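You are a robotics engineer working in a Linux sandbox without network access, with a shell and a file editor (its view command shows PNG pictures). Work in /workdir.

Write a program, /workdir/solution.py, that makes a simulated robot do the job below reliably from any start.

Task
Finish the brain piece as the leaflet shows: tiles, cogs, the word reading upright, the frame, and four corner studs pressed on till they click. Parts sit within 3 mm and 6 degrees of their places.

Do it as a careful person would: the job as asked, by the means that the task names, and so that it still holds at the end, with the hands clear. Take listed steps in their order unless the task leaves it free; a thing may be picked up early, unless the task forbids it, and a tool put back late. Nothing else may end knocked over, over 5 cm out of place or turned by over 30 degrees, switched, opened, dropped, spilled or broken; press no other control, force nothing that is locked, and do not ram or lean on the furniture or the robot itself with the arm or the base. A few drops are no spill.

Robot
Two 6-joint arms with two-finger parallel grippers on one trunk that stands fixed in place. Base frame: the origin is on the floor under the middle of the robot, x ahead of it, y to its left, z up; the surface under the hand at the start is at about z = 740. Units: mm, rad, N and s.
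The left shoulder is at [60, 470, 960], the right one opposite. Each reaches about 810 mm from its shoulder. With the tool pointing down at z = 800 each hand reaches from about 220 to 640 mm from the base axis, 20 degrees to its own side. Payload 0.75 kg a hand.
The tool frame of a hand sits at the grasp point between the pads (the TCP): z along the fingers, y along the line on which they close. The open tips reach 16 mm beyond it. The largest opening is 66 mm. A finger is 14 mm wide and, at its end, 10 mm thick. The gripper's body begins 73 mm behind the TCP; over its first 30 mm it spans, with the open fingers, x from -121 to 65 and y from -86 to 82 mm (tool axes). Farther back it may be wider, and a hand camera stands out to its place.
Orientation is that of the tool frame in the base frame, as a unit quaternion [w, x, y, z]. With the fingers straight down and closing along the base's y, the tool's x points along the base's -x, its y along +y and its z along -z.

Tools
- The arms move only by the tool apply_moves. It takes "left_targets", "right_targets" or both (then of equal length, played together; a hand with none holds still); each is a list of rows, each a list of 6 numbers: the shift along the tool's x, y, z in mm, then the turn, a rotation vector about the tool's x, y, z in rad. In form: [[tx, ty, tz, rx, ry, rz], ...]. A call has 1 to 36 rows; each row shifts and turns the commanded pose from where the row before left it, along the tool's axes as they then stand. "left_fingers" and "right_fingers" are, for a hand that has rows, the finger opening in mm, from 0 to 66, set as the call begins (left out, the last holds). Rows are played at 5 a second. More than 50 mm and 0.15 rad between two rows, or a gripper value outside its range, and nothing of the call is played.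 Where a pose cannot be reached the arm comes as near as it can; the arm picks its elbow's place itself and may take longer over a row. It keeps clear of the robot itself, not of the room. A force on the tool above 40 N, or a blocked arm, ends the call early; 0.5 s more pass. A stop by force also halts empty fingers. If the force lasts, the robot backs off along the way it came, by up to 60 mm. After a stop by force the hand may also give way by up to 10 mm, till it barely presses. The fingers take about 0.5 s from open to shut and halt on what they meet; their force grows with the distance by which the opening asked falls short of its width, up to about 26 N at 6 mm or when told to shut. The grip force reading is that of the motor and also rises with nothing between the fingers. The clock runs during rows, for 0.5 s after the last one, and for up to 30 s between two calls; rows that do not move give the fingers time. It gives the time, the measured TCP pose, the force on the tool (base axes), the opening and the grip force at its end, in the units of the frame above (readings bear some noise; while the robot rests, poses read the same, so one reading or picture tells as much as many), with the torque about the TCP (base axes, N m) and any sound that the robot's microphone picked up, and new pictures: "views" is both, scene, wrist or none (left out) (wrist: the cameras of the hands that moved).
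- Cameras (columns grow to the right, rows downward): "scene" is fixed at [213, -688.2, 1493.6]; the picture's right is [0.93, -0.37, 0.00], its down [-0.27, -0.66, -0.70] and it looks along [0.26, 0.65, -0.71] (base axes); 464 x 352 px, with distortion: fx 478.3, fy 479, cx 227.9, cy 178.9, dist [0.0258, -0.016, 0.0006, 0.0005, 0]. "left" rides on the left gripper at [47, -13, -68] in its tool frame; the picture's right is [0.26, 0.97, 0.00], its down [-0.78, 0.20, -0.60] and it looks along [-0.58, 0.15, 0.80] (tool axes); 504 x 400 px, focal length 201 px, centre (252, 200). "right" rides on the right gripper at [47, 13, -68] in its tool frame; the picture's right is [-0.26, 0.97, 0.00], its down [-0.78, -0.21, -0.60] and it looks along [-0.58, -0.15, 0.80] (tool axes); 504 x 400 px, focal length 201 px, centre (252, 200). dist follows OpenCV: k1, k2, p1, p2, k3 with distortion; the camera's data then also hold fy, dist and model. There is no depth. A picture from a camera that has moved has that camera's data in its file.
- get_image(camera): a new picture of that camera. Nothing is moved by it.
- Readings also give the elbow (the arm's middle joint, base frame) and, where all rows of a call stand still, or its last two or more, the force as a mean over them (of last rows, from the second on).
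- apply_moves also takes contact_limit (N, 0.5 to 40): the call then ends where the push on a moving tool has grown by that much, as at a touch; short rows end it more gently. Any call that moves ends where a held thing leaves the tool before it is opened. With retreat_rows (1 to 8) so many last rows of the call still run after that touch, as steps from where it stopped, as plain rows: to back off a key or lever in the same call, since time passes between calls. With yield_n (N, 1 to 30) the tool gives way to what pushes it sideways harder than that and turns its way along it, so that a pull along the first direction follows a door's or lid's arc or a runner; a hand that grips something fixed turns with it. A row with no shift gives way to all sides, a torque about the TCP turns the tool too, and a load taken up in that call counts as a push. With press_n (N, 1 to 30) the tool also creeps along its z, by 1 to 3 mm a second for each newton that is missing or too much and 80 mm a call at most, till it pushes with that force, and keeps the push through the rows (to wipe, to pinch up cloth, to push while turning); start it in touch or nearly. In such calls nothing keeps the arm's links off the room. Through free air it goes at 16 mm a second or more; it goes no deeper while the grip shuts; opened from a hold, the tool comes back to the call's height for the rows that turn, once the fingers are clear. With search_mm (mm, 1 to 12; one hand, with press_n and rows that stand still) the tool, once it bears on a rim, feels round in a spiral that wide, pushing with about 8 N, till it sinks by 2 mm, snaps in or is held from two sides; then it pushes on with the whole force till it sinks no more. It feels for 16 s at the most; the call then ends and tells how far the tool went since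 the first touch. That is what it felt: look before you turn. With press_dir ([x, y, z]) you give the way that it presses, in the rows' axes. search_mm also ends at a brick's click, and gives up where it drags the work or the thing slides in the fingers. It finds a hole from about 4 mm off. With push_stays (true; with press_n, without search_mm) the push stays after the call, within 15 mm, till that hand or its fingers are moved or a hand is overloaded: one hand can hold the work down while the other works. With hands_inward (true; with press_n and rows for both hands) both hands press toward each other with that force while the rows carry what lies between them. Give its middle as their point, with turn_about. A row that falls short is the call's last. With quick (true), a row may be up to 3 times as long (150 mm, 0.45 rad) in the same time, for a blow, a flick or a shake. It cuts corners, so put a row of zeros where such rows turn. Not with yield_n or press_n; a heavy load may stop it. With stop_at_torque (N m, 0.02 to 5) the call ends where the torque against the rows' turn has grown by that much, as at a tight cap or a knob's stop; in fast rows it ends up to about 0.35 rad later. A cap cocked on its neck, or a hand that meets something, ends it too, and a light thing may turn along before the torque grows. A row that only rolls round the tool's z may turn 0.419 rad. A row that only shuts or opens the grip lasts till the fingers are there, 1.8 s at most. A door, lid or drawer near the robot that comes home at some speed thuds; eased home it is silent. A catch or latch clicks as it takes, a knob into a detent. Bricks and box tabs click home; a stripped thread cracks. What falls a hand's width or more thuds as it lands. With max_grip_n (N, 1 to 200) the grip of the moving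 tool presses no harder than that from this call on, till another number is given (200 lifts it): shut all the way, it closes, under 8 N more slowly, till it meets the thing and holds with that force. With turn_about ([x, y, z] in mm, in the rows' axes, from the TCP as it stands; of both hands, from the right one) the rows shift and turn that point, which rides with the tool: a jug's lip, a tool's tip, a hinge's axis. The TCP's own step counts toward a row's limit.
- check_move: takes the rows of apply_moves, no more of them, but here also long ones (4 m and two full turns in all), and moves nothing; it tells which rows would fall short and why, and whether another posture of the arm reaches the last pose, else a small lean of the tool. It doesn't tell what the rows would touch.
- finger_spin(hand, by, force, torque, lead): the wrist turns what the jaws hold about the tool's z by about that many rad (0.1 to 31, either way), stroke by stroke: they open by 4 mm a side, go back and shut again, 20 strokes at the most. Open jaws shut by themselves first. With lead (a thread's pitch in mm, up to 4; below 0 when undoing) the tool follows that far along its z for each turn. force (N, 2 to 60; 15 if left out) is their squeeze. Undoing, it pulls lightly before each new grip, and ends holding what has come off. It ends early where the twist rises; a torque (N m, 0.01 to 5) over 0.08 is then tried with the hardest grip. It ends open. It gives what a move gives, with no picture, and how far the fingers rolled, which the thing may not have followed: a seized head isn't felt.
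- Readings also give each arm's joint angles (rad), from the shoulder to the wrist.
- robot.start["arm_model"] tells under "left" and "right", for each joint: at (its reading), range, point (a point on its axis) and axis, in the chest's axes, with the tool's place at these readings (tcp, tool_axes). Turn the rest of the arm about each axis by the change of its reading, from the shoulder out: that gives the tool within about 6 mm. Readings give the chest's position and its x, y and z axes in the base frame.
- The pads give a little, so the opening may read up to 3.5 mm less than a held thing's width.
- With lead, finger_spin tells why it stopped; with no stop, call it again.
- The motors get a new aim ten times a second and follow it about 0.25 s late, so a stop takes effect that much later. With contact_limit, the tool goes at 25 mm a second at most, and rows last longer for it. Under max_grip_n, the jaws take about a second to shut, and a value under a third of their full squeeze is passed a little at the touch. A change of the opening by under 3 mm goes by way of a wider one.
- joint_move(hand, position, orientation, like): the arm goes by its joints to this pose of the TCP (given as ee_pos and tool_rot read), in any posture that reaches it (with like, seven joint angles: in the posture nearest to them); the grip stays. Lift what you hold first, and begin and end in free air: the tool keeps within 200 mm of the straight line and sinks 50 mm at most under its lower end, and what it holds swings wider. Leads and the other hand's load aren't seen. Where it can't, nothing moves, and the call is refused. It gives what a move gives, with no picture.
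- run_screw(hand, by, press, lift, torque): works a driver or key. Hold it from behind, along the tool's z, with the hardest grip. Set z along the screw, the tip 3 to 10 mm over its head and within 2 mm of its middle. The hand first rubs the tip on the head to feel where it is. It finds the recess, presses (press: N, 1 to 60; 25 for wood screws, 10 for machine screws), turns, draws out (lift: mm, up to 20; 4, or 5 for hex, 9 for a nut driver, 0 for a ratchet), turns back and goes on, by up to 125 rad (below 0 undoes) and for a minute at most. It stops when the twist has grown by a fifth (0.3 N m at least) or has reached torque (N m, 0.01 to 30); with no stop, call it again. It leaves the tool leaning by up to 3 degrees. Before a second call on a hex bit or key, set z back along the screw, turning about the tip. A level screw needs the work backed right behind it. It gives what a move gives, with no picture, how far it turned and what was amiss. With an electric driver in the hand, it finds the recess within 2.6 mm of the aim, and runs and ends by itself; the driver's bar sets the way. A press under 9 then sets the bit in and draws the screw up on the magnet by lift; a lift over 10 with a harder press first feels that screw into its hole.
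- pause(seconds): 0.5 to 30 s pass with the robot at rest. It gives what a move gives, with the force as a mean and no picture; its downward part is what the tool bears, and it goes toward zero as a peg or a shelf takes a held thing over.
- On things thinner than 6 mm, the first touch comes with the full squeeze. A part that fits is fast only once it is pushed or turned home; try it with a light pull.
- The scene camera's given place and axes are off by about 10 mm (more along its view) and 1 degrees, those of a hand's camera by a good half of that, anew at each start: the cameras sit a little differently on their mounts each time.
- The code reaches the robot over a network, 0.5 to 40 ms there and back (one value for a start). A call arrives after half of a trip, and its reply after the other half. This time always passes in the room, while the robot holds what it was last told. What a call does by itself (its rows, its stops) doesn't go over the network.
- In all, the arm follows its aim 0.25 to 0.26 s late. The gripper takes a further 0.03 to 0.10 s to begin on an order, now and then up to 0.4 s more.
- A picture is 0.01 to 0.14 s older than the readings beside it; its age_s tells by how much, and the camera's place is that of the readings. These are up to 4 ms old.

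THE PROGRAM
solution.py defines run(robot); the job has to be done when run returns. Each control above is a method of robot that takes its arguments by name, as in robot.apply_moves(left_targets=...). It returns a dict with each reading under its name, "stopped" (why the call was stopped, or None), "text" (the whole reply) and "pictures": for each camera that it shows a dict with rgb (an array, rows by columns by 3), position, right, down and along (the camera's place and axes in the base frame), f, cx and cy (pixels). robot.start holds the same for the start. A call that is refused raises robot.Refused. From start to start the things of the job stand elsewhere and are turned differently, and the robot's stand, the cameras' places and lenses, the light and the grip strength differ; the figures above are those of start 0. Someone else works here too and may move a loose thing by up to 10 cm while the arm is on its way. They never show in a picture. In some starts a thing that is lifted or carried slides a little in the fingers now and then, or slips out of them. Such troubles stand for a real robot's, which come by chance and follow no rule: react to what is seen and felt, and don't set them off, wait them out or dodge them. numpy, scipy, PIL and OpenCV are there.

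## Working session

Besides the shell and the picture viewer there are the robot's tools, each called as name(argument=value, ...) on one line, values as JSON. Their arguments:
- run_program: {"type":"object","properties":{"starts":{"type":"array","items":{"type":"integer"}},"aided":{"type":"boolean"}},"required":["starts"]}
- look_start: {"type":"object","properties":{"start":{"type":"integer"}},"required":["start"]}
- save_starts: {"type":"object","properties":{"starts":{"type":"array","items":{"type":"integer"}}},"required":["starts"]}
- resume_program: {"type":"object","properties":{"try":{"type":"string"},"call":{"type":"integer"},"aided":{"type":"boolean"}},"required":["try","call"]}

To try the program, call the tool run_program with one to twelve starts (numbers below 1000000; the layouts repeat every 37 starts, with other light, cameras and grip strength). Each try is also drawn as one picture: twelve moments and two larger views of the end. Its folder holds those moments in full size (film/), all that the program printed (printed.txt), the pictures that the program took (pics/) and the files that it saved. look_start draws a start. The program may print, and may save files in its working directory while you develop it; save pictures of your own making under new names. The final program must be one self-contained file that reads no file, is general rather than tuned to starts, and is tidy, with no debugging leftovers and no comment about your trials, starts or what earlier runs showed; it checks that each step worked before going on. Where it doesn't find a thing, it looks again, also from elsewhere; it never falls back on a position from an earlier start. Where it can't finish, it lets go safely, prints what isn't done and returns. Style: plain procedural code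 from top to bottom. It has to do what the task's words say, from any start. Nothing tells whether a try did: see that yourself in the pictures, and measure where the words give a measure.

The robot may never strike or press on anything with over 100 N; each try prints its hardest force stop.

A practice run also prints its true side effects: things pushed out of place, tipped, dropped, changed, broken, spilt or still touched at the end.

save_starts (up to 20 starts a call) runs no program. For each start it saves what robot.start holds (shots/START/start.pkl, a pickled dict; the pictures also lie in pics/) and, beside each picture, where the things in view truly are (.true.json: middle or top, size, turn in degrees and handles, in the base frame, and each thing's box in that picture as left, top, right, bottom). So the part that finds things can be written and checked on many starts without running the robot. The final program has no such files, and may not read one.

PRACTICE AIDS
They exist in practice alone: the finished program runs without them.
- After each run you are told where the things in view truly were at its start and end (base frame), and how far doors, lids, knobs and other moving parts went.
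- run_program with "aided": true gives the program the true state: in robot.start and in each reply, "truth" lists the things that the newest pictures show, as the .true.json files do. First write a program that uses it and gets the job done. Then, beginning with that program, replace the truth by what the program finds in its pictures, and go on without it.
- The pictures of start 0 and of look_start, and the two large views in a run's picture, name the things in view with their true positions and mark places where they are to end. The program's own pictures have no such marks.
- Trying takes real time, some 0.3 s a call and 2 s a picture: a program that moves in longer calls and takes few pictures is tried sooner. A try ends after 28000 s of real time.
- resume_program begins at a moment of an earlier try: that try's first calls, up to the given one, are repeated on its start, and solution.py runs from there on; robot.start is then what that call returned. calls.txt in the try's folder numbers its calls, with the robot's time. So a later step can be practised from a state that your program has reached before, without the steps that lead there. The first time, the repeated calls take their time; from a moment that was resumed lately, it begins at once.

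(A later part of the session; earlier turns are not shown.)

```bash
cd /workdir; cat src/75_hand.py
```

```text
# ---------------------------------------------------------------- getting about

CARRY_Z = 803.0


def raised(frame, height):
    return shift(0, 0, height) @ frame


def travel(job, hand, tool, load=(), drop=0, **options):
    """Moves to a pose by the shortest of a few routes that is clear; the load lists points that ride along."""
    park(job, HANDS[1 - HANDS.index(hand)])
    job[hand]["parked"] = False
    points = np.vstack([hand_points(66.0, 0), *load])
    heights, start, routes = height_maps(job)["wide"], tool_now(job, hand), []
    for higher, back in product((0, 40, 90), (0, 60, 120, 200)):
        stops = [raised(end, max(CARRY_Z + higher - carry(end, points)[:, 2].min(), least))
                 for end, least in ((start, 0), (tool, drop))]
        stops[1:1] = [shift(-back, 0, 0) @ stop for stop in stops if back]
        steps = np.array([step for ends in zip(stops, stops[1:]) for step in glide(hand, *ends, 15)])
        swept = carry_all(steps, points)
        brushing = np.maximum(look_up(heights, swept) + 6 - swept[..., 2], 0).max(1).sum()
        routes.append((5 * brushing + 100 * (~within_limits(hand, steps, MOST_REACH)).sum() + higher + back, stops))
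    stops = min(routes, key=lambda route: route[0])[1]
    note("  travel", hand, "%.0f" % min(route[0] for route in routes), tool[:3, 3])  #DBG
    return move(job, hand, [stop for stop in stops if min(abs(stop - end).max() for end in (start, tool)) > 3] + [tool],
                **options)


def park(job, hand):
    if not job[hand]["parked"]:
        travel(job, hand, mirrored(hand, *REST))
        reset_aim(job, hand)
    job[hand]["parked"] = True


def viewpoints(job, thing):
    """A hand and two poses side by side from which its camera sees a part well."""
    kind, middle, best = thing["kind"], middle_of(thing), (np.inf,)
    world, length = height_maps(job, thing), kind["size"][0]
    marks = middle + np.outer(np.linspace(-0.5, 0.5, 7) * length, thing["pose"][:3, 0])
    for hand, far in product(HANDS, (75, 120)):
        rots = [tool_rot(azimuth(hand, middle) + turn * DEG, lean * DEG)
                for turn in range(-75, 76, 15) for lean in range(-10, 46, 5)]
        tools = np.array([[pose(rot, middle - rot @ (22, aside, far + 0.45 * length)) for rot in rots] for aside in (-45, 45)])
        local = (marks - tools[..., None, :3, 3]) @ tools[..., :3, :3]
        unseen = hidden(MOUNT[hand][:3, 3], local.reshape(-1, 3), finger_solids(66.0), 3).reshape(local.shape[:-1])
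        unseen |= ~in_picture(job[hand]["lens"], carry(inverse(MOUNT[hand]), local), 15)
        rays = middle + unit(carry_all(tools, MOUNT[hand][None, :3, 3]) - middle) * np.arange(15, 90, 5)[:, None]
        covered = (look_up(world["near"], rays) > rays[..., 2]).any(-1)
        costs = (tool_costs(world, hand, tools, 66.0, 0) + 8 * unseen.mean(-1) + 6 * covered).sum(0)
        costs = varied(job, costs)
        cost = costs.min() + far / 20 + job[hand]["parked"] + np.linalg.norm(middle - shoulder(hand)) / 100
        if cost < best[0]:
            best = (cost, hand, list(tools[:, np.argmin(costs)]))
    return best[1:]


def look_at(job, thing):
    """Two close views of a thing, or none if no hand gets to see it."""
    found = viewpoints(job, thing)
    if not found:
        return []
    hand, (first, second) = found
    return [travel(job, hand, first, opening=66, look=True), move(job, hand, [second], look=True)]


def inspect(job, thing):
    """Measures a part closely where it was spotted; False if it isn't there."""
    views = look_at(job, thing)
    known = bool(views) and recognise(job, thing, views)
    note("  inspect", thing["kind"]["name"], known, "%.2f" % thing.get("match", 0), middle_of(thing), "tilt %.0f yaw %.0f" % (tilt_of(thing["pose"]) / DEG, yaw_of(thing["pose"]) / DEG), thing.get("askew"))  #DBG
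    for view in views: snap(job, "inspect", view, [(thing["pose"], thing["kind"])])  #DBG
    return known


# ---------------------------------------------------------------- picking up

def still_there(job, thing, view):
    """Corrects a part's pose by a view from just above it; False if the view doesn't show it there."""
    fit = fit_shape(thing["kind"], thing["pose"], [sight_of(job, view, built(job))], thing["pose"],
                    held_to([1.5, 1.5, 1.0, 0.7 * DEG, 0.7 * DEG, 1.5 * DEG]), (7, 5, 4, 3, 2, 2))
    note("  hover %.2f n %d" % (fit["match"], fit["count"]), fit["pose"][:3, 3] - thing["pose"][:3, 3], untwist(inverse(thing["pose"]) @ fit["pose"])[3:] / DEG)  #DBG
    snap(job, "hover", view, [(fit["pose"], thing["kind"])], built(job))  #DBG
    if fit["match"] > 0.35:
        thing["pose"] = fit["pose"]
    return fit["match"] > 0.35


def holding(job, hand):
    return job[hand]["width"] > 8


def held_pose(job, hold):
    return tool_now(job, hold["hand"]) @ hold["pose"]


def measure_held(job, hold, view):
    """Fits the pose of the held part in the tool frame, where it may have slid; False if it isn't seen there."""
    kind, before = hold["kind"], hold["pose"]
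    _, camera, blocks, margin = sight_of(job, view, built(job), 0.7)
    sights = [(view, inverse(view_tool(job, view)) @ camera, blocks, margin)]
    to_tool = frame_shift_matrix(shift(*-TIP) @ before)
    stiffness = to_tool.T @ held_to([1.0, 0.4, 0.6, 0.6 * DEG, 1.0 * DEG, 0.6 * DEG]) @ to_tool
    if kind["turns"] == ROUND:
        stiffness[5, :] /= 6
        stiffness[:, 5] /= 6
    fit = fit_shape(kind, before, sights, before, stiffness, (6, 4, 3, 2, 2))
    if fit["match"] < max(hold.get("match", 0) - 0.15, 0.45):
        swings = np.arange(-4, 5) * min(2.5 / kind["size"][0], 4 * DEG)
        frames = [pose(rot_y(swing), TIP) @ shift(*-TIP) @ before for swing in swings]
        shifts = np.array(list(product(np.arange(-8, 8.1), [0], np.arange(-6, 8.1))))
        slid = locate(kind, frames, shifts, sights, stiffness * 0.3)
        note("  slid? %.2f -> %.2f" % (fit["match"], slid["match"]))  #DBG
        fit = slid if slid["match"] > fit["match"] + 0.12 else fit
    note("  held %.2f n %d w %.1f" % (fit["match"], fit["count"], view["width"]), untwist(fit["pose"] @ inverse(before))[3:] / DEG, fit["pose"][:3, 3] - before[:3, 3])  #DBG
    snap(job, "held", view, [(view_tool(job, view) @ fit["pose"], kind)], built(job))  #DBG
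    if fit["match"] > 0.35:
        hold.update(pose=fit["pose"], match=fit["match"])
    return fit["match"] > 0.35


def let_go(job, hand, opening, relax=True):
    if relax:
        bear(job, hand, np.zeros(6))
    send(job, hand, [], opening=opening)
    move(job, hand, [raised(tool_now(job, hand), 35)], stride=12)


def pick(job, thing, plan):
    """Takes a part; returns how it is held, or None with the hand empty and clear of it."""
    hand, grasp, kind = plan["hand"], plan["grasp"], thing["kind"]
    up = (thing["pose"] @ resting_frame(thing))[:3, 2]
    above, opening = shift(*20 * up), min(plan["width"] + 2 * plan["gap"], 66)
    view = travel(job, hand, raised(above @ thing["pose"] @ grasp, 30), opening=66, look=True)
    if not still_there(job, thing, view):
        return None
    view = move(job, hand, [above @ thing["pose"] @ grasp], opening=opening, look=True)
    if not still_there(job, thing, view):
        return None
    tool = thing["pose"] @ grasp
    left = lower(job, hand, shift(*TIP), tool @ shift(*TIP), 4.5, 0, up[:2] / up[2])
    if left < 4:
        bear(job, hand, np.zeros(6))
        send(job, hand, [], opening=0)
    note("  closed w %.1f of %.1f" % (job[hand]["width"], plan["width"]), carry(inverse(tool_now(job, hand)) @ tool, TIP) - TIP, job["reply"][hand + "_grasp_force"])  #DBG
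    if left >= 4 or not holding(job, hand) or job[hand]["width"] > plan["width"] + 3:
        let_go(job, hand, opening)
        return None
    hold = {"hand": hand, "kind": kind, "pose": inverse(tool_now(job, hand)) @ thing["pose"], "origin": tool}
    hold["pose"][1, 3] -= carry(hold["pose"] @ grasp, TIP)[1]
    measure_held(job, hold, move(job, hand, [raised(above @ tool, 15)], look=True))
    return hold


# ---------------------------------------------------------------- putting down

def load_of(hold):
    half = hold["kind"]["size"] / 2
    return carry(hold["pose"], list(product(np.linspace(-half[0], half[0], 9), (-half[1], half[1]), (0, 2 * half[2]))))


def fallen(job, hold):
    """The part that has slipped from the fingers, as it may lie below them."""
    frame = held_pose(job, hold)
    note("  FALLEN", frame[:3, 3])  #DBG
    return {"kind": hold["kind"], "pose": level(*frame[:2, 3], ground_at(job, *frame[:2, 3]), yaw_of(frame))}


def set_down(job, hold, tool):
    """Puts the held part on the ground; returns it as it should now lie."""
    hand, kind = hold["hand"], hold["kind"]
    view = holding(job, hand) and travel(job, hand, raised(tool, 20), load_of(hold), 20, look=True)
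    if not holding(job, hand):
        return fallen(job, hold)
    measure_held(job, hold, view)
    corners = carry(tool @ hold["pose"], kind["corners"])
    lower(job, hand, np.eye(4), raised(tool, (ground_at(job, *corners[:, :2].T) - corners[:, 2]).max() - 1), 6, 1)
    thing = {"kind": kind, "pose": held_pose(job, hold), "laid": True}
    let_go(job, hand, min(job[hand]["width"] + 11, 66))
    return thing


def put_aside(job, hold):
    """Sets the held part down on the nearest handy spot."""
    hand, world = hold["hand"], height_maps(job)
    if not holding(job, hand):
        return fallen(job, hold)
    tools = free_spots(world, hold["kind"]) @ inverse(hold["pose"])
    costs = (tool_costs(world, hand, raised(tools, 2), job[hand]["width"], 5)
             + np.linalg.norm(tools[:, :3, 3] - tool_now(job, hand)[:3, 3], axis=1) / 100)
    return set_down(job, hold, tools[np.argmin(costs)] if np.isfinite(costs).any() else hold["origin"])


# ---------------------------------------------------------------- fitting parts into their places

# How far aside of the goal each round of feeling leads, and how widely the wrist swings in it.
SEARCH = [(0.8, 0.012), (-0.8, 0.016), (1.8, 0.02), (-1.8, 0.022), (0.5, 0.026)]
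SEATED = 2.5


def measure_panel(job, views, hold=None):
    """The panel's pose as these views show it, or None. The panel can slide, so the job's pose follows it."""
    others = built(job)[1:] + ([(held_pose(job, hold), hold["kind"])] if hold else [])
    sights, start = [sight_of(job, view, others) for view in views], job["panel"]
    to_tool = frame_shift_matrix(inverse(view_tool(job, views[-1])) @ start)
    stiffness = to_tool.T @ held_to([2.0, 2.0, 1.2] + [0.4 * DEG] * 3) @ to_tool
    fit = fit_shape(job["panel shape"], start, sights, start, stiffness, (7, 5, 4, 3, 2, 2))
    if fit["match"] < 0.7:
        frames = [start @ level(0, 0, 0, turn * DEG) for turn in np.arange(-9, 10, 1.5)]
        slid = locate(job["panel shape"], frames, shift_grid(24, 1.5), sights, stiffness)
        note("  panel slid? %.2f -> %.2f" % (fit["match"], slid["match"]))  #DBG
        fit = slid if slid["match"] > fit["match"] + 0.15 else fit
    at = carry(inverse(start), view_tool(job, views[-1])[:3, 3])  #DBG
    note("  panel %.2f n %d" % (fit["match"], fit["count"]), carry(fit["pose"], at) - carry(job["panel"], at), untwist(inverse(job["panel"]) @ fit["pose"])[3:] / DEG, fit["pose"][:2, 3])  #DBG
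    snap(job, "panel", views[-1], [(fit["pose"], job["panel shape"])], others)  #DBG
    if fit["match"] < 0.55 or fit["count"] < 12:
        return None
    shift_panel(job, fit["pose"])
    return fit["pose"]


def nearest_turn(kind, goal, frame):
    """The goal, turned by the part's symmetry to lie nearest to a pose."""
    turn = yaw_of(inverse(goal) @ frame)
    return goal @ level(0, 0, 0, turn if kind["turns"] == ROUND else turn - wrap(turn, 2 * np.pi / kind["turns"]))


def lift_of(kind, frame, goal):
    """How far above its seat the highest part of a part's underside is."""
    base = kind["corners"] * ([1, 1, 0] if kind["turns"] != ROUND else [0.2, 0.2, 0])
    return carry(inverse(goal) @ frame, base)[:, 2].max()


def hover(job, hold, place, toward):
    """Brings the held part over its place; returns that place as the hand sees it, or None."""
    hand, kind = hold["hand"], hold["kind"]
    for _ in range(3):
        goal = nearest_turn(kind, job["panel"] @ place, toward)
        tool = raised(goal, kind["entry"] + 26) @ inverse(hold["pose"])
        view = holding(job, hand) and travel(job, hand, tool, load_of(hold), 20, look=True)
        if not (holding(job, hand) and measure_held(job, hold, view)):
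            return None
        panel = measure_panel(job, [view], hold)
        if panel is None:
            return None
        goal = nearest_turn(kind, panel @ place, held_pose(job, hold))
        off = inverse(goal) @ held_pose(job, hold)
        if np.linalg.norm(off[:2, 3]) < 5 and tilt_of(off) < 1.3 * DEG:
            break
    return goal


def sink(job, hold, goal, height, free):
    """Lowers the held part to a height above its seat, feeling for the way where it is blocked.

    Returns how high it stays. Above the free height it is steered to the goal, below that it is guided.
    """
    hand, kind = hold["hand"], hold["kind"]
    for search in SEARCH + [None]:
        frame = held_pose(job, hold)
        slope = lift_of(kind, frame, goal) - (inverse(goal) @ frame)[2, 3]
        target = raised(nearest_turn(kind, goal, frame), height - min(slope, 2))
        lower(job, hand, hold["pose"], target, 3.5, free - height + min(slope, 2))
        measure_held(job, hold, send(job, hand, [], look=True))
        frame = held_pose(job, hold)
        left = lift_of(kind, frame, goal)
        note("  left %.1f tilt %.1f" % (left, tilt_of(inverse(goal) @ frame) / DEG), (inverse(goal) @ frame)[:3, 3])  #DBG
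        if left < max(height + 2.2, SEATED) or not search or not holding(job, hand):
            return left
        if tilt_of(inverse(goal) @ frame) > 6 * DEG:
            return left
        feel(job, hand, hold["pose"], nearest_turn(kind, goal, frame), *search)


def clicked(job):
    """Whether the stud in work has clicked home and not popped off again."""
    return job["clicks"] > job["clicks before"]


def press_home(job, hold):
    """Presses the held stud straight down, harder and harder till it clicks."""
    hand = hold["hand"]
    for force in (6, 10, 14, 19):
        bear(job, hand, torques_for(job, hand, hold["pose"][:3, 3], force), (0.4, 0.7, 1, 1))
        note("  pressed", force, held_pose(job, hold)[:3, 3], "push %.1f" % push_of(job, hand), joint_torques(job, hand), torques_for(job, hand, hold["pose"][:3, 3], force))  #DBG
        if clicked(job) or job["reply"]["stopped"]:
            break


def insert(job, hold, place, toward):
    """Guides the held part into its place; True once it is in far enough to be let go."""
    hand, kind, entry = hold["hand"], hold["kind"], hold["kind"]["entry"]
    for attempt in range(3):
        goal = hover(job, hold, place, toward)
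        if goal is None:
            return False
        left = sink(job, hold, goal, entry - 4.5, entry)
        if left < entry - 2 and entry > 10:
            left = sink(job, hold, goal, 0, entry)
        if left < entry - 2.5 and kind["name"] == "stud":
            press_home(job, hold)
        if left < entry - 2.5 and (left < SEATED + 1 or attempt or "bar" not in kind["name"]):
            return True
        if not holding(job, hand):
            return False
        bear(job, hand, np.zeros(6))
        move(job, hand, [raised(tool_now(job, hand), entry + 15 - left)], stride=8)
    return False


def check_seat(job, thing, place):
    """Looks at a part that was let go in its place and measures it; True if it is seated."""
    kind, views = thing["kind"], look_at(job, thing)
    panel = measure_panel(job, views) if views else None
    goal = nearest_turn(kind, (job["panel"] if panel is None else panel) @ place, thing["pose"])
    sights = [sight_of(job, view, built(job)) for view in views]
    stiffness = held_to([2, 2, 3, 4 * DEG, 4 * DEG, 6 * DEG])
    starts = [raised(goal, height) for height in (0, 4, 8)] + [thing["pose"]]
    turns = np.arange(3) * 13 * DEG if "cog" in kind["name"] else [0]
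    fits = [fit_shape(kind, frame, sights, frame, stiffness, (5, 4, 3, 2, 2))
            for frame in [start @ level(0, 0, 0, turn) for start in starts for turn in turns]]
    offs = [inverse(nearest_turn(kind, goal, fit["pose"])) @ fit["pose"] for fit in fits]
    seated = [lift_of(kind, off, np.eye(4)) < SEATED and np.linalg.norm(off[:2, 3]) < 2.5 for off in offs]
    best = np.argmax([fit["match"] + 0.05 * good for fit, good in zip(fits, seated)])
    thing.update(pose=fits[best]["pose"], measured=fits[best]["match"] > LEAST_MATCH)
    note("  check %.2f n %d" % (fits[best]["match"], fits[best]["count"]), seated[best], "lift %.1f" % lift_of(kind, offs[best], np.eye(4)), untwist(offs[best]) * [1, 1, 1, 57, 57, 57], np.array([fit["match"] for fit in fits]))  #DBG
    for view in views: snap(job, "check", view, [(thing["pose"], kind)], built(job))  #DBG
    return clicked(job) if kind["name"] == "stud" else thing["measured"] and seated[best]
```

```bash
cd /workdir; cat src/35_parts.py src/60_detect.py src/65_recognise.py; cat dev/wrap.py dev/build.sh
```

```text
# The steps in their order: the kind of part and its place on the panel.
STEPS = ([(name, level(*POCKETS[name], POCKET_Z, 0)) for name in ("red tile", "teal tile")]
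         + [(name, level(*AXLES[name], COLLAR_Z, 0)) for name in ("small cog", "large cog")]
         + [("word", level(*SLOT, SLOT_Z, 0))]
         + [("teal bar", level(u, 0, 0, np.pi / 2)) for u in (-POST_AT, POST_AT)]
         + [("red bar", level(0, v, 0, 0)) for v in (-POST_AT, POST_AT)]
         + [("stud", level(*corner, 18, 0)) for corner in CORNERS])


def block_shape(size, tint):
    corners = box_corners((-size[0] / 2, -size[1] / 2, 0), (size[0] / 2, size[1] / 2, size[2]))
    return shape(body_edges(corners, tint, 1.5), [corners])


def cog_shape(teeth, root, tip):
    tooth = np.array([[np.sqrt(root ** 2 - 2.2 ** 2), -2.2, 9], [tip, -1.25, 9], [tip, 1.25, 9],
                      [np.sqrt(root ** 2 - 2.2 ** 2), 2.2, 9]])
    rim = np.vstack([tooth @ rot_z(angle).T for angle in np.arange(teeth) * 2 * np.pi / teeth])
    samples = outline(rim, ANY) + outline(ring((0, 0), 3.45, 9, 14), DARK)
    return dict(shape(samples, [turned((0, 0), [(tip, 0), (tip, 9)], 16)]))


def bar_shape(tint, tab_low, tab_high):
    middle = box_corners((-76, -12, 0), (76, 12, 18))
    tabs = box_corners((-100, -12, tab_low), (100, 12, tab_high))
    samples = [sample for sample in body_edges(middle, tint, 4) if not tab_low <= sample[0][2] <= tab_high]
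    samples += [sample for sample in body_edges(tabs, tint, 4) if abs(sample[0][0]) > 76 or sample[0][2] != 9]
    for end in (-POST_AT, POST_AT):
        samples += outline(ring((end, 0), 4.65, tab_high, 16), DARK)
    return shape(samples, [middle, tabs])


def stud_shape():
    dome = [(9.4 * np.cos(angle), 8.5 + 7 * np.sin(angle)) for angle in np.linspace(0, 1.45, 6)]
    samples = body_edges(turned((0, 0), [(9.4, 0)] + dome, 24), GOLD, 1.5)
    samples = [sample[:5] + (False,) for sample in samples] + outline(ring((0, 0), 4.3, 0, 16)[::-1], DARK, 2, -UP)
    return shape(samples, [turned((0, 0), [(9.3, 0)] + dome[::2], 12)])


def mark(drawing, z, face):
    """What is drawn on a face (8 pixels a mm, light is 1) as points with their shades."""
    drawing = cv2.GaussianBlur(drawing, (0, 0), 4)[3::6, 3::6]
    rows, columns = np.indices(drawing.shape).reshape(2, -1) * 0.75
    return {"point": np.c_[columns - columns.mean(), rows.mean() - rows, np.full(rows.shape, z)],
            "shade": drawing.ravel(), "face": face}


def flower_mark(petals, radius):
    drawing = np.zeros((120, 120), np.float32)
    cv2.circle(drawing, (60, 60), 14, 0.6, -1)
    for x, y, _ in ring((60, 60), 4.7 * 8, 0, petals):
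        cv2.circle(drawing, (round(x), round(y)), round(radius * 8), 1, -1)
    return mark(drawing, 17.0, UP)


def hole_mark():
    drawing = np.ones((96, 96), np.float32)
    cv2.circle(drawing, (48, 48), 34, 0, -1)
    return mark(drawing, 0.0, -UP)


def word_mark():
    drawing = np.ones((108, 432), np.float32)
    strokes = [(x, -4, x, 4, 2.3) for x in (-20, -12.2, -5.4, -0.4, 15.9)] + [
        (-24.7, 4.7, 9, 4.7, 0.7), (10, 4.7, 23.5, 4.7, 0.5), (-23, -4.4, 6, -4.4, 0.5), (13.5, -4.4, 24.5, -4.4, 0.5),
        (-24.3, 4.5, -24.3, 2.6, 0.8), (-15.6, 4.5, -15.6, 2.6, 0.8), (-12, 0.3, -5, 0.3, 0.8), (4.5, -4, 4.5, 4, 0.8),
        (5.3, 4, 11, -3.6, 2.2), (11.4, -4, 11.4, 4, 0.8), (17, 0, 22.5, 4.6, 0.8), (18.7, 0.6, 22.8, -3.9, 2.1)]
    for x0, y0, x1, y1, thick in strokes:
        cv2.line(drawing, (round(216 + 8 * x0), round(54 - 8 * y0)), (round(216 + 8 * x1), round(54 - 8 * y1)), 0,
                 round(8 * thick))
    return mark(drawing, 15.0, UP)


def part_kinds():
    """Each kind's shape, size and tint, how many turns about z look alike, how low the fingertips
    may grip, how far it slides into its place, and its mark."""
    kinds = {
        "red tile": (block_shape((17, 17, 17), RED), (17, 17, 17), RED, 4, 9.0, PAPER_Z - POCKET_Z, flower_mark(4, 2.6)),
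        "teal tile": (block_shape((17, 17, 17), TEAL), (17, 17, 17), TEAL, 4, 9.0, PAPER_Z - POCKET_Z, flower_mark(8, 1.4)),
        "small cog": (cog_shape(9, 12.6, 16.1), (32, 32, 9), LIGHT, ROUND, 1.8, 13.0, None),
        "large cog": (cog_shape(14, 20.6, 24.1), (48, 48, 9), GOLD, ROUND, 1.8, 13.0, None),
        "word": (block_shape((60, 16, 15), ANY), (60, 16, 15), LIGHT, 1, 8.0, -SLOT_Z, word_mark()),
        "teal bar": (bar_shape(TEAL, 0, 9), (200, 24, 18), TEAL, 2, 7.0, POST_Z, None),
        "red bar": (bar_shape(RED, 9, 18), (200, 24, 18), RED, 2, 7.0, 18.0, None),
        "stud": (stud_shape(), (19, 19, 15.5), GOLD, ROUND, 3.5, POST_Z - 18, hole_mark())}
    return {name: dict(model, name=name, size=np.array(size, float), colour=colour, turns=turns, grip=grip,
                       entry=entry, mark=drawn)
            for name, (model, size, colour, turns, grip, entry, drawn) in kinds.items()}


# ---------------------------------------------------------------- finding things

MAP_CELL = 2.0
LEAST_CONTRAST = 0.22


def in_frame(frame, x, y):
    """Places on the map in a level frame's own axes."""
    x, y = x - frame[0, 3], y - frame[1, 3]
    return x * frame[0, 0] + y * frame[1, 0], x * frame[0, 1] + y * frame[1, 1]


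def balance_colours(job, hand, views):
    """Scales a camera's colours so that the board round the panel is gray."""
    u, v = in_frame(job["panel"], *map_grid(4.0))
    around = (np.maximum(abs(u), abs(v)) > 115) & (np.hypot(u, v) < 190)
    colours = np.vstack([flat[valid & around] for flat, valid in (table_map(job, view, BOARD_Z, 4.0) for view in views)])
    blueness = colours[:, 2] / (colours[:, 0] + 1)
    job[hand]["balance"] *= 130 / np.median(colours[blueness > np.median(blueness)], axis=0)
    for view in views:
        view["rgb"] = view["raw"] * job[hand]["balance"]


def evidence_maps(job, views, z, others=()):
    """For each tint, how strongly the views show it at each place."""
    x, y = map_grid(MAP_CELL)
    maps = {tint: np.zeros((x.size, y.size), np.float32) for tint in (RED, TEAL, GOLD, GRAY, LIGHT, DARK)}
    weights = np.zeros((x.size, y.size), np.float32)
    for view in views:
        flat, valid = table_map(job, view, z, MAP_CELL, others)
        if not valid.any():
            continue
        eye = view_camera(job, view)[:3, 3]
        weight = (100 * (eye[2] - z) / ((x - eye[0]) ** 2 + (y - eye[1]) ** 2 + (eye[2] - z) ** 2))[valid] ** 4
        colours = flat[valid]
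        shade = np.clip(colours.mean(1), 1, 255)
        usual = np.full(valid.shape, np.median(shade), np.uint8)
        usual[valid] = shade
        shown = {tint: likeness(colours, tint) for tint in (RED, TEAL, GOLD, GRAY)}
        shown[LIGHT] = ramp(shade / np.maximum(cv2.medianBlur(usual, 41)[valid], 80), 1.03, 1.35) * shown[GRAY]
        shown[DARK] = 1 - ramp(colours.min(1), 60, 190)
        for tint in maps:
            maps[tint][valid] += weight * shown[tint]
        weights[valid] += weight
    return {tint: maps[tint] / (weights + 1e-12) for tint in maps}


def scan(evidence, depth, reach, yaws, inside, outside, coarse=1):
    """The best contrast between the inside of a figure and its surround at each place, and its yaw.

    depth(u, v) tells how far a point lies inside the figure; inside and outside are ranges of it.
    """
    count = int(reach / MAP_CELL / coarse)
    x, y = np.meshgrid(*[np.arange(-count, count + 1) * MAP_CELL * coarse] * 2, indexing="ij")
    small = cv2.resize(evidence, None, fx=1 / coarse, fy=1 / coarse, interpolation=cv2.INTER_AREA)
    best, best_yaw = np.full(small.shape, -1, np.float32), np.zeros(small.shape, np.float32)
    for yaw in yaws:
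        deep = depth(*in_frame(level(0, 0, 0, yaw), x, y))
        inner, outer = ((deep >= low) & (deep < high) for low, high in (inside, outside))
        score = cv2.filter2D(small, -1, np.float32(inner / inner.sum() - outer / outer.sum()),
                             borderType=cv2.BORDER_CONSTANT)
        best_yaw[score > best] = yaw
        best = np.maximum(best, score)
    return (cv2.resize(best, evidence.shape[::-1], interpolation=cv2.INTER_CUBIC),
            cv2.resize(best_yaw, evidence.shape[::-1], interpolation=cv2.INTER_NEAREST))


def box_depth(half_u, half_v):
    return lambda u, v: np.minimum(half_u - abs(u), half_v - abs(v))


def peak(score, yaws, z):
    at = np.unravel_index(np.argmax(score), score.shape)
    return float(score[at]), level(*(MAP_LOW + np.array(at) * MAP_CELL), z, float(yaws[at]))


def find_furniture(job, views):
    """Finds the board and the leaflet's stand; False if either isn't seen."""
    maps = evidence_maps(job, views, TABLE_Z + 3)
    score, yaws = scan(maps[GRAY], box_depth(160, 390), 440, np.arange(-12, 12.1, 0.5) * DEG, (0, 12), (-12, 0))
    board_score, board = peak(score, yaws, TABLE_Z)
    score, yaws = scan(1 - maps[DARK], lambda u, v: np.where(u < 30, np.minimum(u, 210 - abs(v)), 99), 240,
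                       np.arange(-20, 20.1, 1) * DEG, (0, 20), (-12, 0))
    u, v = in_frame(board, *map_grid(MAP_CELL))
    leaflet_score, leaflet = peak(score * (u > 140) * (abs(v) < 300), yaws, TABLE_Z)
    stand = [[x, y, z] for y in (-212.0, 212.0) for x, z in ((-5, 0), (-5, 6), (128, 268), (200, 268), (200, 0))]
    job["board"] = board, shape([], [box_corners((-160, -390, -5), (160, 390, BOARD_Z - TABLE_Z))])
    job["leaflet"] = leaflet, shape([], [np.array(stand)])
    return board_score > 0.3 and leaflet_score > 0.15


def board_depth(job, x, y):
    return box_depth(160, 390)(*in_frame(job["board"][0], x, y))


def table_depth(job, x, y):
    u, v = in_frame(job["board"][0], x, y)
    return box_depth(300, 515)(u - 88, v)


def ground_at(job, x, y):
    u, v = in_frame(job["panel"], x, y)
    return np.select([box_depth(51, 53)(u - 12, v - 12) > 0, box_depth(100, 100)(u, v) > 0, board_depth(job, x, y) > 0],
                     [PANEL_Z + PAPER_Z, PANEL_Z, BOARD_Z], TABLE_Z)


def built(job):
    """The panel and what is already on it, each as a pose and a shape."""
    return [(job["panel"], job["panel shape"])] + [(thing["pose"], thing["kind"]) for thing in job["placed"]]


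def shift_panel(job, frame):
    """Notes that the panel has slid to this pose, with all that is on it."""
    frame = level(*frame[:2, 3], PANEL_Z, yaw_of(frame))
    for thing in job["placed"]:
        thing["pose"] = frame @ inverse(job["panel"]) @ thing["pose"]
    job["panel"] = frame


def middle_of(thing):
    return carry(thing["pose"], UP * thing["kind"]["size"][2] / 2)


def footprint(kind, frame):
    """How far each place on the map lies inside a part's outline."""
    u, v = in_frame(frame, *map_grid(MAP_CELL))
    half = kind["size"] / 2
    return box_depth(*half[:2])(u, v) if half[0] > half[1] else half[0] - np.hypot(u, v)


def detect(job, views):
    """Lists the loose parts that the views show, as many of each kind as are still needed."""
    x, y = map_grid(MAP_CELL)
    u, v = in_frame(job["leaflet"][0], x, y)
    free = (table_depth(job, x, y) > -5) & ~((u > -8) & (abs(v) < 214))
    maps = {tint: evidence * free for tint, evidence in evidence_maps(job, views, BOARD_Z + 7, [job["leaflet"]]).items()}
    u, v = in_frame(job["panel"], x, y)
    for centre in CORNERS + list(AXLES.values()):
        maps[GOLD] *= np.hypot(u - centre[0], v - centre[1]) > 12
    maps[LIGHT] *= box_depth(58, 59)(u - 12, v - 12) < 0
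    for thing in job["placed"]:
        maps[thing["kind"]["colour"]] *= footprint(thing["kind"], thing["pose"]) < -20
    job["loose"] = []
    for kind in sorted(job["kinds"].values(), key=lambda kind: -kind["size"][0]):
        half, evidence = kind["size"] / 2, maps[kind["colour"]]
        if half[0] > half[1]:
            depth, turns = box_depth(*half[:2]), np.arange(0, 180, 3 if half[0] > 50 else 10) * DEG
        else:
            depth, turns = (lambda u, v: half[0] - np.hypot(u, v)), [0.0]
        needed = sum(name == kind["name"] for name, _ in STEPS) - sum(thing["kind"] is kind for thing in job["placed"])
        trust = np.prod([1 - 0.3 * (footprint(kind, thing["pose"]) > -10) for thing in job["missed"] if thing["kind"] is kind], 0)
        for _ in range(needed):
            score, yaws = scan(evidence, depth, half[0] + 14, turns, (1, 99), (-11, -4), 2 if half[0] > 50 else 1)
            best, frame = peak(score * (score > LEAST_CONTRAST) * trust, yaws, 0)
            if best > 0:
                evidence *= footprint(kind, frame) < -8
                maps[LIGHT] *= footprint(kind, frame) < -4
                frame[2, 3] = ground_at(job, *frame[:2, 3])
                job["loose"].append({"kind": kind, "pose": frame, "score": best})


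# ---------------------------------------------------------------- telling how a part lies

LEAST_MATCH = 0.45
CUBE_TURNS = np.round(Rotation.create_group("O").as_matrix())


def about_middle(kind, rot):
    """The pose, in a part's frame, that turns it about its middle."""
    middle = UP * kind["size"][2] / 2
    return pose(rot, middle - rot @ middle)


def ways_to_lie(thing):
    """Groups of like turns in which a spotted part may rest."""
    name, yaw = thing["kind"]["name"], yaw_of(thing["pose"])
    if name == "stud":
        return [[np.eye(3)], [rot_x(np.pi)], [rot_z(turn * DEG) @ rot_x(np.pi / 2) for turn in range(0, 360, 15)]]
    if "bar" in name:
        return [[rot_z(yaw + turn * DEG) @ rot_x(roll * DEG) for turn in (-3, 0, 3) for roll in (0, 90, 180, 270)]]
    if name == "word":
        return [[rot_z(yaw + turn * DEG) for turn in range(-15, 16, 5)]]
    return [[rot_z(turn * DEG) for turn in (range(0, 90, 10) if "tile" in name else range(0, 40, 7))]]


def gap_under(job, kind, frame):
    corners = carry(frame, kind["corners"])
    return (corners[:, 2] - ground_at(job, *corners[:, :2].T)).min()


def likely_poses(job, thing, rots, tilts):
    """Poses on the ground about where a part was spotted, in each turn and tilted by each rotation vector."""
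    kind, middle = thing["kind"], middle_of(thing)
    rots = [cv2.Rodrigues(tilt)[0] @ rot for rot, tilt in product(rots, tilts)]
    frames = [pose(rot, middle - rot @ UP * kind["size"][2] / 2) for rot in rots]
    return [shift(0, 0, -gap_under(job, kind, frame)) @ frame for frame in frames]


def credit(job, kind, fit, sights):
    """A fit's match; a stud's outline says little, so its hole, its footing and being upright count too."""
    if kind["name"] != "stud":
        return fit["match"]
    hole, gap = mark_match(kind, fit["pose"], sights), gap_under(job, kind, fit["pose"])
    return (fit["match"] + (0 if hole is None else 0.4 * (hole - 0.15)) - 0.04 * max(abs(gap) - 2, 0)
            - 0.08 * (fit["pose"][2, 2] < 0.7))


def marked_side(kind, frame, sights):
    """Of the poses in which a block's outline looks the same, that which best fits the mark seen or not seen."""
    best = (-np.inf, frame)
    for rot in CUBE_TURNS:
        if abs(abs(rot) @ kind["size"] - kind["size"]).max() < 2:
            other = frame @ about_middle(kind, rot)
            score = mark_match(kind, other, sights)
            if score is None:
                score = 0.25 if other[2, 2] < -0.5 else 0.3
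            best = max(best, (score, other), key=lambda pair: pair[0])
    return best[1]


def slope_under(job, thing):
    """The axis about which a step in the ground may tilt a part; zero on flat ground."""
    corners = carry(thing["pose"], thing["kind"]["corners"])[:, :2]
    away = corners - corners.mean(0)
    ground = ground_at(job, *(corners + 4 * unit(away)).T)
    uphill = np.linalg.lstsq(away, ground - ground.mean(), rcond=None)[0]
    return unit(np.array([uphill[1], -uphill[0], 0])) * (np.ptp(ground) > 0)


def recognise(job, thing, views):
    """Measures a spotted part's pose in close views; False if they don't show it."""
    kind, sights, ways = thing["kind"], [sight_of(job, view, built(job)) for view in views], ways_to_lie(thing)
    stiffness = held_to([4, 4, 3] + [(1.5 if kind["name"] == "stud" else 4) * DEG] * 3)
    fits = [locate(kind, likely_poses(job, thing, rots, [np.zeros(3)]), shift_grid(12, 1.5), sights, stiffness, 6)
            for rots in ways]
    fit = flat = max(fits, key=lambda fit: credit(job, kind, fit, sights))
    thing["pose"] = fit["pose"] if fit["match"] > LEAST_MATCH else thing["pose"]
    axis, most = slope_under(job, thing), min(35 * DEG, 10 / kind["size"][0] + 2 * DEG)
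    if axis.any() or fit["match"] < LEAST_MATCH + 0.1:
        tilts = np.outer([0.3, 0.55, 0.7, 0.85, 1], axis * most) if axis.any() else ring((0, 0), most * 0.6, 0, 6)
        other = locate(kind, likely_poses(job, thing, ways[0], tilts), shift_grid(10, 1.5, (-3, 0, 3)), sights, stiffness, 6)
        fits.append(other)  #DBG
        if credit(job, kind, other, sights) > credit(job, kind, flat, sights) + (0.01 if axis.any() else 0.08):
            fit = other
    thing["why"] = [(round(f["match"], 2), round(credit(job, kind, f, sights), 2), round(gap_under(job, kind, f["pose"]), 1)) for f in fits]  #DBG
    thing["pose"], thing["match"] = fit["pose"], fit["match"]
    if kind["mark"] and kind["turns"] != ROUND:
        thing["pose"] = marked_side(kind, fit["pose"], sights)
    if kind["turns"] == ROUND and abs(fit["pose"][2, 2]) < 0.5:
        thing["pose"] = fit["pose"] @ level(0, 0, 0, np.arctan2(fit["pose"][2, 1], fit["pose"][2, 0]))
    uneven, rest = slope_under(job, thing).any(), resting_frame(thing)
    resting = thing["pose"] @ rest
    if tilt_of(resting) < 8 * DEG and (not uneven or kind["name"] == "stud") and fit is flat:
        thing["pose"] = level(*resting[:3, 3], yaw_of(resting)) @ inverse(rest)
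    thing["askew"] = kind["name"] == "stud" and fit is not flat and not thing.get("laid")
    return fit["match"] > LEAST_MATCH




# ======== dev wrapper
import pickle, time, os
ONLY = range(13)
CALLS = [0, 0.0, time.time()]
class Logged:
    def __init__(s, robot):
        s.r = robot; s.start = robot.start; s.Refused = robot.Refused; s.f = open('log.pkl', 'wb')
    def __getattr__(s, name):
        def call(**a):
            r = getattr(s.r, name)(**a); CALLS[0] += 1; CALLS[1] = r.get('time', CALLS[1])
            pickle.dump((name, a, {k: v for k, v in r.items() if k != 'pictures'}), s.f); s.f.flush()
            return r
        return call
np.set_printoptions(suppress=True, linewidth=200, precision=2)
def note(*a):
    with open('notes.txt', 'a') as f: print('%d|%.0f|%.0f' % (CALLS[0], CALLS[1], time.time() - CALLS[2]), *a, file=f)
def snap(job, tag, view, items, others=()):
    name = lambda m: m.get('name', 'panel')
    with open('snaps.pkl', 'ab') as f:
        pickle.dump(dict(call=CALLS[0], tag=tag, view={k: v for k, v in view.items() if k != 'rgb'}, items=[(p, name(m)) for p, m in items], others=[(p, name(m)) for p, m in others],
                         errors={h: job[h]['errors'] for h in HANDS}, balance=job[view['hand']]['balance'], panel=job['panel']), f)
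def checkpoint(job, number):
    pickle.dump({k: v for k, v in job.items() if k not in ('robot', 'reply')}, open('job%d.pkl' % number, 'wb'))
def keep(name, obj):
    pickle.dump(obj, open(name, 'wb'))
#!/bin/bash
# usage: build.sh [extra files...]  -> solution.py with debug wrapper ; build.sh final -> clean file
cd /workdir; cat src/*.py | grep -v '#DBG' > dev/final.py; (cat src/*.py; echo 'note = snap = keep = checkpoint = lambda *a: None; CALLS = [0]') > dev/core.py
if [ "$1" = final ]; then cp dev/final.py solution.py; else cat src/*.py dev/wrap.py "$@" > solution.py; fi
python3 -m py_compile solution.py dev/core.py
```

```bash
cd /workdir; for s in 0 3 9 28 30 15 16 2 7 24 19; do echo "== $s"; grep 'STOPPED\|SETBACK\|FALLEN\|NO PLAN\|END\|MAKE ROOM\|pop\|slid?' runs/016_start$s/notes.txt | cut -c1-150 | head -40; done
```

```text
== 0
103|197|258   slid? 0.74 -> 0.64
115|206|274   slid? 0.38 -> 0.51
315|496|629   SETBACK 1
356|543|688   SETBACK 2
397|593|742   SETBACK 3
626|938|1172   slid? 0.58 -> 0.60
737|1087|1372   slid? 0.70 -> 0.69
744|1102|1390 END 4 [[-3.0, -40.0, -18.0, 1.0, -1.0, -6.0], [1.0, -3.0, -5.0, 5.0, 5.0, -0.0]] [[-2.0, -42.0, -13.0, -1.0, -3.0, -7.0], [3.0, -8.0, -0
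== 3
88|172|241   SETBACK 1
100|186|259   slid? 0.35 -> 0.56
101|189|263   slid? 0.40 -> 0.73
102|192|269   panel slid? 0.53 -> 0.90
158|250|350   SETBACK 2
167|268|369   SETBACK 3
178|295|395   SETBACK 4
195|332|435   slid? 0.53 -> 0.60
306|496|606   panel slid? 0.14 -> 0.31
310|506|614   SETBACK 5
312|511|626   SETBACK 6
343|590|700   slid? 0.45 -> 0.55
566|912|1080   panel slid? 0.67 -> 0.66
581|943|1111   slid? 0.40 -> 0.42
583|953|1120   slid? 0.38 -> 0.40
593|965|1140   SETBACK 1
714|1184|1380   slid? 0.62 -> 0.81
798|1306|1529   slid? 0.69 -> 0.67
805|1323|1547   panel slid? 0.62 -> 0.66
835|1366|1589   slid? 0.58 -> 0.62
926|1502|1721   slid? 0.54 -> 0.64
935|1524|1742 END 4 [[-3.0, -43.0, -10.0, 0.0, -6.0, -1.0], [1.0, -7.0, 1.0, -0.0, 2.0, 2.0]] [[-2.0, -38.0, -8.0, -5.0, -4.0, -1.0], [3.0, -6.0, -1.0
== 9
262|417|597   panel slid? 0.45 -> 0.95
301|468|672   SETBACK 1
316|492|702   panel slid? 0.51 -> 0.97
352|560|773   slid? 0.40 -> 0.41
560|856|1131   slid? 0.42 -> 0.47
615|939|1237   slid? 0.65 -> 0.72
663|1006|1325 END 4 [[-2.0, -45.0, -11.0, -0.0, -7.0, -2.0], [1.0, -8.0, 1.0, 3.0, 2.0, 0.0]] [[-3.0, -40.0, -10.0, 2.0, -5.0, -4.0], [2.0, -5.0, 3.0,
== 28
390|616|808   panel slid? 0.68 -> 0.69
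451|725|932   slid? 0.56 -> 0.50
523|826|1060   slid? 0.44 -> 0.45
559|878|1122   slid? 0.53 -> 0.53
601|952|1213 END 4 [[-2.0, -44.0, -10.0, -3.0, -3.0, -3.0], [3.0, -5.0, 0.0, 1.0, 3.0, 2.0]] [[-4.0, -33.0, -10.0, -2.0, -7.0, -4.0], [2.0, -7.0, 2.0,
== 30
84|163|232   slid? 0.68 -> 0.86
88|168|243   slid? 0.62 -> 0.68
112|201|302   slid? 0.56 -> 0.69
246|410|548   slid? 0.32 -> 0.49
246|410|548   FALLEN [509.33 163.8  770.51]
246|410|548   SETBACK 1
440|720|939   slid? 0.42 -> 0.42
466|765|1000   SETBACK 1
520|849|1088   SETBACK 2
527|874|1109   SETBACK 3
534|893|1128   SETBACK 4
541|909|1146   SETBACK 5
548|929|1167   SETBACK 6
555|954|1192   SETBACK 7
562|979|1216   SETBACK 8
569|1002|1239   SETBACK 9
576|1027|1259   SETBACK 10
583|1045|1277   SETBACK 11
590|1066|1297   SETBACK 12
597|1091|1320   SETBACK 13
604|1113|1340   SETBACK 14
611|1137|1363   SETBACK 15
618|1162|1386   SETBACK 16
625|1186|1405   SETBACK 17
632|1207|1425   SETBACK 18
640|1234|1447   SETBACK 19
642|1239|1451 END 1 [[-12.0, -31.0, -3.0, -6.0, -24.0, -10.0], [-4.0, 7.0, 13.0, -0.0, -12.0, 2.0]] [[-5.0, -37.0, -14.0, -2.0, 4.0, 1.0], [2.0, -5.0,
== 15
150|270|369   slid? 0.55 -> 0.51
170|289|398   slid? 0.34 -> 0.44
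236|403|532   MAKE ROOM True
406|660|835   slid? 0.61 -> 0.84
434|707|898   slid? 0.10 -> 0.14
435|712|903   slid? 0.12 -> 0.18
446|727|930   SETBACK 1
477|811|1023 STOPPED stopped in row 5 (right hand): the held thing left the tool; the commanded pose is now the measured one
477|811|1023   slid? 0.29 -> 0.36
477|811|1023   FALLEN [ 485.11 -297.35  782.86]
609|1015|1263   slid? 0.53 -> 0.55
661|1100|1368   slid? 0.66 -> 0.65
679|1123|1399 END 4 [[-3.0, -48.0, 1.0, -6.0, -12.0, -2.0], [3.0, -14.0, 6.0, -0.0, -5.0, 7.0]] [[-3.0, -43.0, -12.0, -2.0, -6.0, -2.0], [2.0, -7.0, 2
== 16
184|303|407   SETBACK 1
290|467|592   panel slid? 0.67 -> 0.67
495|757|962   slid? 0.47 -> 0.51
516|795|1007   slid? 0.71 -> 0.77
586|891|1129   slid? 0.49 -> 0.58
628|953|1212 END 4 [[-2.0, -40.0, -10.0, -1.0, -5.0, -2.0], [2.0, -5.0, 3.0, -1.0, 1.0, 2.0]] [[-2.0, -40.0, -9.0, -1.0, -9.0, 1.0], [3.0, -6.0, 3.0, 
== 2
409|645|833   slid? 0.42 -> 0.46
410|649|839   slid? 0.44 -> 0.49
422|659|855   slid? 0.43 -> 0.43
488|754|975   slid? 0.44 -> 0.39
527|812|1053 END 4 [[-4.0, -45.0, -15.0, 1.0, -2.0, -4.0], [2.0, -10.0, -0.0, 4.0, 3.0, -2.0]] [[-4.0, -42.0, -11.0, -3.0, -7.0, -4.0], [2.0, -11.0, 3
== 7
23|77|116   SETBACK 1
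25|82|135   SETBACK 2
69|175|238   slid? 0.54 -> 0.72
113|230|329   SETBACK 3
464|739|947   panel slid? 0.66 -> 0.67
527|828|1079   slid? 0.30 -> 0.52
528|832|1084   slid? 0.36 -> 0.41
539|841|1098   slid? 0.39 -> 0.44
541|845|1107   slid? 0.40 -> 0.39
549|858|1131   SETBACK 1
608|932|1239   slid? 0.41 -> 0.50
643|978|1312   slid? 0.36 -> 0.55
648|987|1327   panel slid? 0.58 -> 0.56
685|1045|1399 END 4 [[-2.0, -38.0, -12.0, -3.0, -3.0, -2.0], [2.0, -4.0, -4.0, 2.0, 3.0, 5.0]] [[-3.0, -40.0, -10.0, 2.0, -13.0, -8.0], [3.0, -9.0, -0
== 24
68|152|204   slid? 0.77 -> 0.78
164|282|384   SETBACK 1
312|526|665   panel slid? 0.67 -> 0.67
325|554|699 STOPPED stopped in row 6 (left hand): the held thing left the tool; the commanded pose is now the measured one
325|554|700   slid? 0.35 -> 0.43
325|554|700   FALLEN [388.38 381.73 783.76]
325|554|700   SETBACK 1
339|590|742   slid? 0.44 -> 0.76
350|606|762   SETBACK 2
393|713|890   SETBACK 3
610|1076|1321   slid? 0.65 -> 0.65
690|1186|1453   slid? 0.52 -> 0.48
722|1233|1506   slid? 0.52 -> 0.60
729|1248|1523 END 4 [[-2.0, -38.0, -13.0, -2.0, -3.0, -4.0], [1.0, -7.0, -2.0, -0.0, 5.0, -1.0]] [[-0.0, -44.0, -12.0, -4.0, -9.0, 2.0], [4.0, -7.0, 2
== 19
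146|249|341   SETBACK 1
296|449|666   SETBACK 1
446|677|945   SETBACK 1
518|768|1067   slid? 0.58 -> 0.73
563|840|1173   slid? 0.26 -> 0.48
577|862|1221   panel slid? 0.66 -> 0.67
658|981|1363   slid? 0.41 -> 0.48
671|994|1383   slid? 0.33 -> 0.05
690|1023|1420   slid? 0.32 -> 0.45
691|1028|1426   slid? 0.32 -> 0.44
703|1038|1441   slid? 0.21 -> 0.35
711|1053|1460 END 4 [[-2.0, -50.0, -5.0, -2.0, -11.0, -2.0], [2.0, -11.0, 2.0, 2.0, -1.0, 5.0]] [[-4.0, -41.0, -9.0, -3.0, -7.0, -1.0], [2.0, -9.0, 3.
```

```bash
cd /workdir; grep -v '    lower\|    feel' runs/016_start30/notes.txt | awk -F'|' '$1>=440 && $1<=556' | cut -c1-220
```

```text
440|720|939   slid? 0.42 -> 0.42
440|720|939   held 0.42 n 29 w 18.1 [-0.02  0.1   0.37] [-0.13 -0.09 -0.15]
440|720|939   panel 0.94 n 105 [-0.14 -0.06 -0.61] [ 0.09 -0.15 -0.03] [362.79 -74.58]
452|730|954   held 0.47 n 29 w 18.1 [-0.04 -0.09  0.14] [0.07 0.06 0.29]
452|730|954   left 2.6 tilt 1.2 [0.35 0.01 2.6 ]
453|732|957 HEARD snap
453|732|958   pressed 6 [ 267.54 -154.59  773.11] push 3.0 [ 0.48  3.27  0.43 -0.1   0.19 -0.05] [ 0.    4.37  1.19 -0.03 -0.05 -0.  ]
455|735|962   travel right 0 [ 242.13 -111.29  864.4 ]
457|739|967   panel 0.89 n 404 [-0.24 -0.38 -0.32] [ 0.1  -0.04  0.13] [362.45 -74.68]
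457|739|968   check 0.78 n 49 True lift 0.6 [ 0.91  0.45  0.42 -1.65 -5.77 -0.08] [0.74 0.68 0.78 0.75]
457|739|968 STEP 10 stud
457|739|969   travel right 0 [ 310. -400.  980.]
459|744|973   travel left 0 [303.95 141.71 831.3 ]
461|749|983   inspect stud True 0.62 [252.13 134.65 747.91] tilt 180 yaw 0 False
461|749|988   plan left final False gap 5 rough False tip 0 lean 40 30 reach 494 511 [312.86 137.73 767.58]
461|749|988   travel left 0 [250.13 127.18 814.07]
462|760|995   hover 0.80 n 54 [-0.12  0.37  0.47] [ 0.3   0.08 -0.05]
463|761|997   hover 0.88 n 54 [-0.28 -0.46  0.12] [-0.66 -0.   -0.01]
463|761|997   closed w 29.2 of 19.0 [18.48 -0.64 22.84] 0.0
466|765|1000   SETBACK 1
466|765|1002   travel left 0 [300.86 124.69 832.04]
468|773|1010   inspect stud True 0.62 [252.16 135.23 748.24] tilt 180 yaw -0 False
468|773|1014   plan left final False gap 5 rough False tip 0 lean 45 25 reach 507 486 [254.   108.57 762.5 ]
468|773|1014   travel left 0 [260.82 132.86 813.67]
469|783|1020   hover 0.84 n 54 [0.39 0.24 0.21] [ 0.14 -0.28 -0.01]
470|785|1022   hover 0.84 n 56 [-0.29  0.08 -0.37] [0.15 0.69 0.24]
478|792|1027   closed w 18.1 of 19.0 [-0.32  0.53 -0.5 ] 24.0
479|793|1030   held 0.81 n 38 w 18.1 [ 0.2   0.81 -0.02] [-0.18  0.02  0.61]
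479|793|1030   travel left 0 [254.   108.57 782.5 ]
480|800|1037   held 0.89 n 40 w 18.1 [ 0.09 -0.09 -0.02] [-0.1  -0.04  0.21]
513|828|1067   travel left 0 [299.98  94.98 838.33]
515|833|1074   inspect stud True 0.73 [255.01 115.43 750.1 ] tilt 90 yaw 0 False
515|833|1076   plan left final False gap 5 rough False tip 0 lean 25 45 reach 328 494 [262.9 120.  761.7]
515|833|1076   travel left 0 [255.07 122.95 812.3 ]
516|843|1083   hover 0.93 n 44 [ 0.47 -0.28  0.65] [-0.02  0.19 -0.01]
517|845|1085   hover 0.88 n 26 [ 0.05 -0.39  0.22] [-0.07  0.22 -0.04]
517|845|1085   closed w 29.2 of 19.0 [-20.88  41.66  83.41] 0.1
520|849|1088   SETBACK 2
520|849|1088   travel left 0 [306.21  97.16 832.33]
522|858|1097   inspect stud True 0.84 [255.1  115.45 750.41] tilt 90 yaw 0 False
522|858|1098   plan left final False gap 5 rough False tip 0 lean 25 45 reach 327 494 [262.9 120.  761.7]
522|858|1098   travel left 0 [255.05 122.97 812.61]
523|868|1104   hover 0.87 n 44 [ 0.56 -0.25  1.25] [-0.15  0.48  0.05]
524|870|1107   hover 0.91 n 27 [-0.09 -0.28 -0.01] [-0.06  0.14  0.03]
524|870|1107   closed w 29.0 of 19.0 [-21.32  41.13  82.93] 0.0
527|874|1109   SETBACK 3
527|874|1110   travel left 0 [291.4  145.87 836.89]
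529|882|1118   inspect stud True 0.66 [255.78 113.6  748.9 ] tilt 0 yaw -0 False
529|882|1118   plan left final True gap 5 rough False tip 0 lean 0 0 reach 410 506 [282.83  17.01 793.7 ]
529|882|1119   travel left 0 [258.25 111.13 810.85]
530|886|1122   hover 0.57 n 36 [-0.56 -0.66  0.42] [-0.03  0.11 -0.05]
531|889|1125   hover 0.45 n 36 [-0.06  1.45  0.36] [-0.22  0.04  0.21]
531|889|1125   closed w 29.0 of 19.0 [ 29.66 -33.39  87.01] 0.0
534|893|1128   SETBACK 4
534|893|1129   travel left 0 [297.32 141.49 833.23]
536|898|1136   inspect stud True 0.72 [255.08 113.4  751.38] tilt 0 yaw -0 False
536|898|1137   plan left final True gap 5 rough False tip 0 lean 10 10 reach 447 542 [283.32  14.3  793.8 ]
536|898|1137   travel left 0 [258.2  107.97 813.44]
537|903|1141   hover 0.63 n 34 [-0.23  0.74 -0.21] [-0.25 -0.09  0.09]
538|905|1143   hover 0.51 n 34 [ 0.48 -0.23 -0.06] [-0.22 -0.1  -0.16]
538|905|1143   closed w 29.1 of 19.0 [  3.01 -39.84  87.37] 0.0
541|909|1146   SETBACK 5
541|909|1147   travel left 0 [297.93 134.52 836.26]
543|914|1153   inspect stud True 0.71 [255.4  115.02 749.62] tilt 90 yaw 0 False
543|914|1154   plan left final False gap 5 rough False tip 0 lean 20 40 reach 341 483 [262.12 120.   763.36]
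543|914|1155   travel left 0 [255.33 121.35 812.64]
544|923|1161   hover 0.80 n 42 [0.05 0.56 1.01] [-0.13  0.23  0.  ]
545|925|1164   hover 0.79 n 34 [ 0.02 -0.58  1.33] [-0.35  0.54  0.02]
545|925|1164   closed w 28.8 of 19.0 [-14.63  40.73  82.38] 0.1
548|929|1167   SETBACK 6
548|929|1169   travel left 0 [304.5  104.42 835.61]
550|938|1178   inspect stud True 0.75 [255.18 115.3  749.49] tilt 90 yaw 0 False
550|938|1179   plan left final False gap 5 rough False tip 0 lean 25 45 reach 328 494 [262.9 120.  761.7]
550|938|1179   travel left 0 [255.16 122.81 811.7 ]
551|948|1186   hover 0.88 n 44 [ 0.26 -0.01  1.51] [-0.12  0.59  0.01]
552|950|1188   hover 0.90 n 26 [-0.19 -0.41 -0.04] [-0.1   0.07  0.  ]
552|950|1188   closed w 29.0 of 19.0 [-21.99  41.94  83.84] 0.2
555|954|1192   SETBACK 7
555|954|1192   travel left 0 [302.48 111.39 836.2 ]
```

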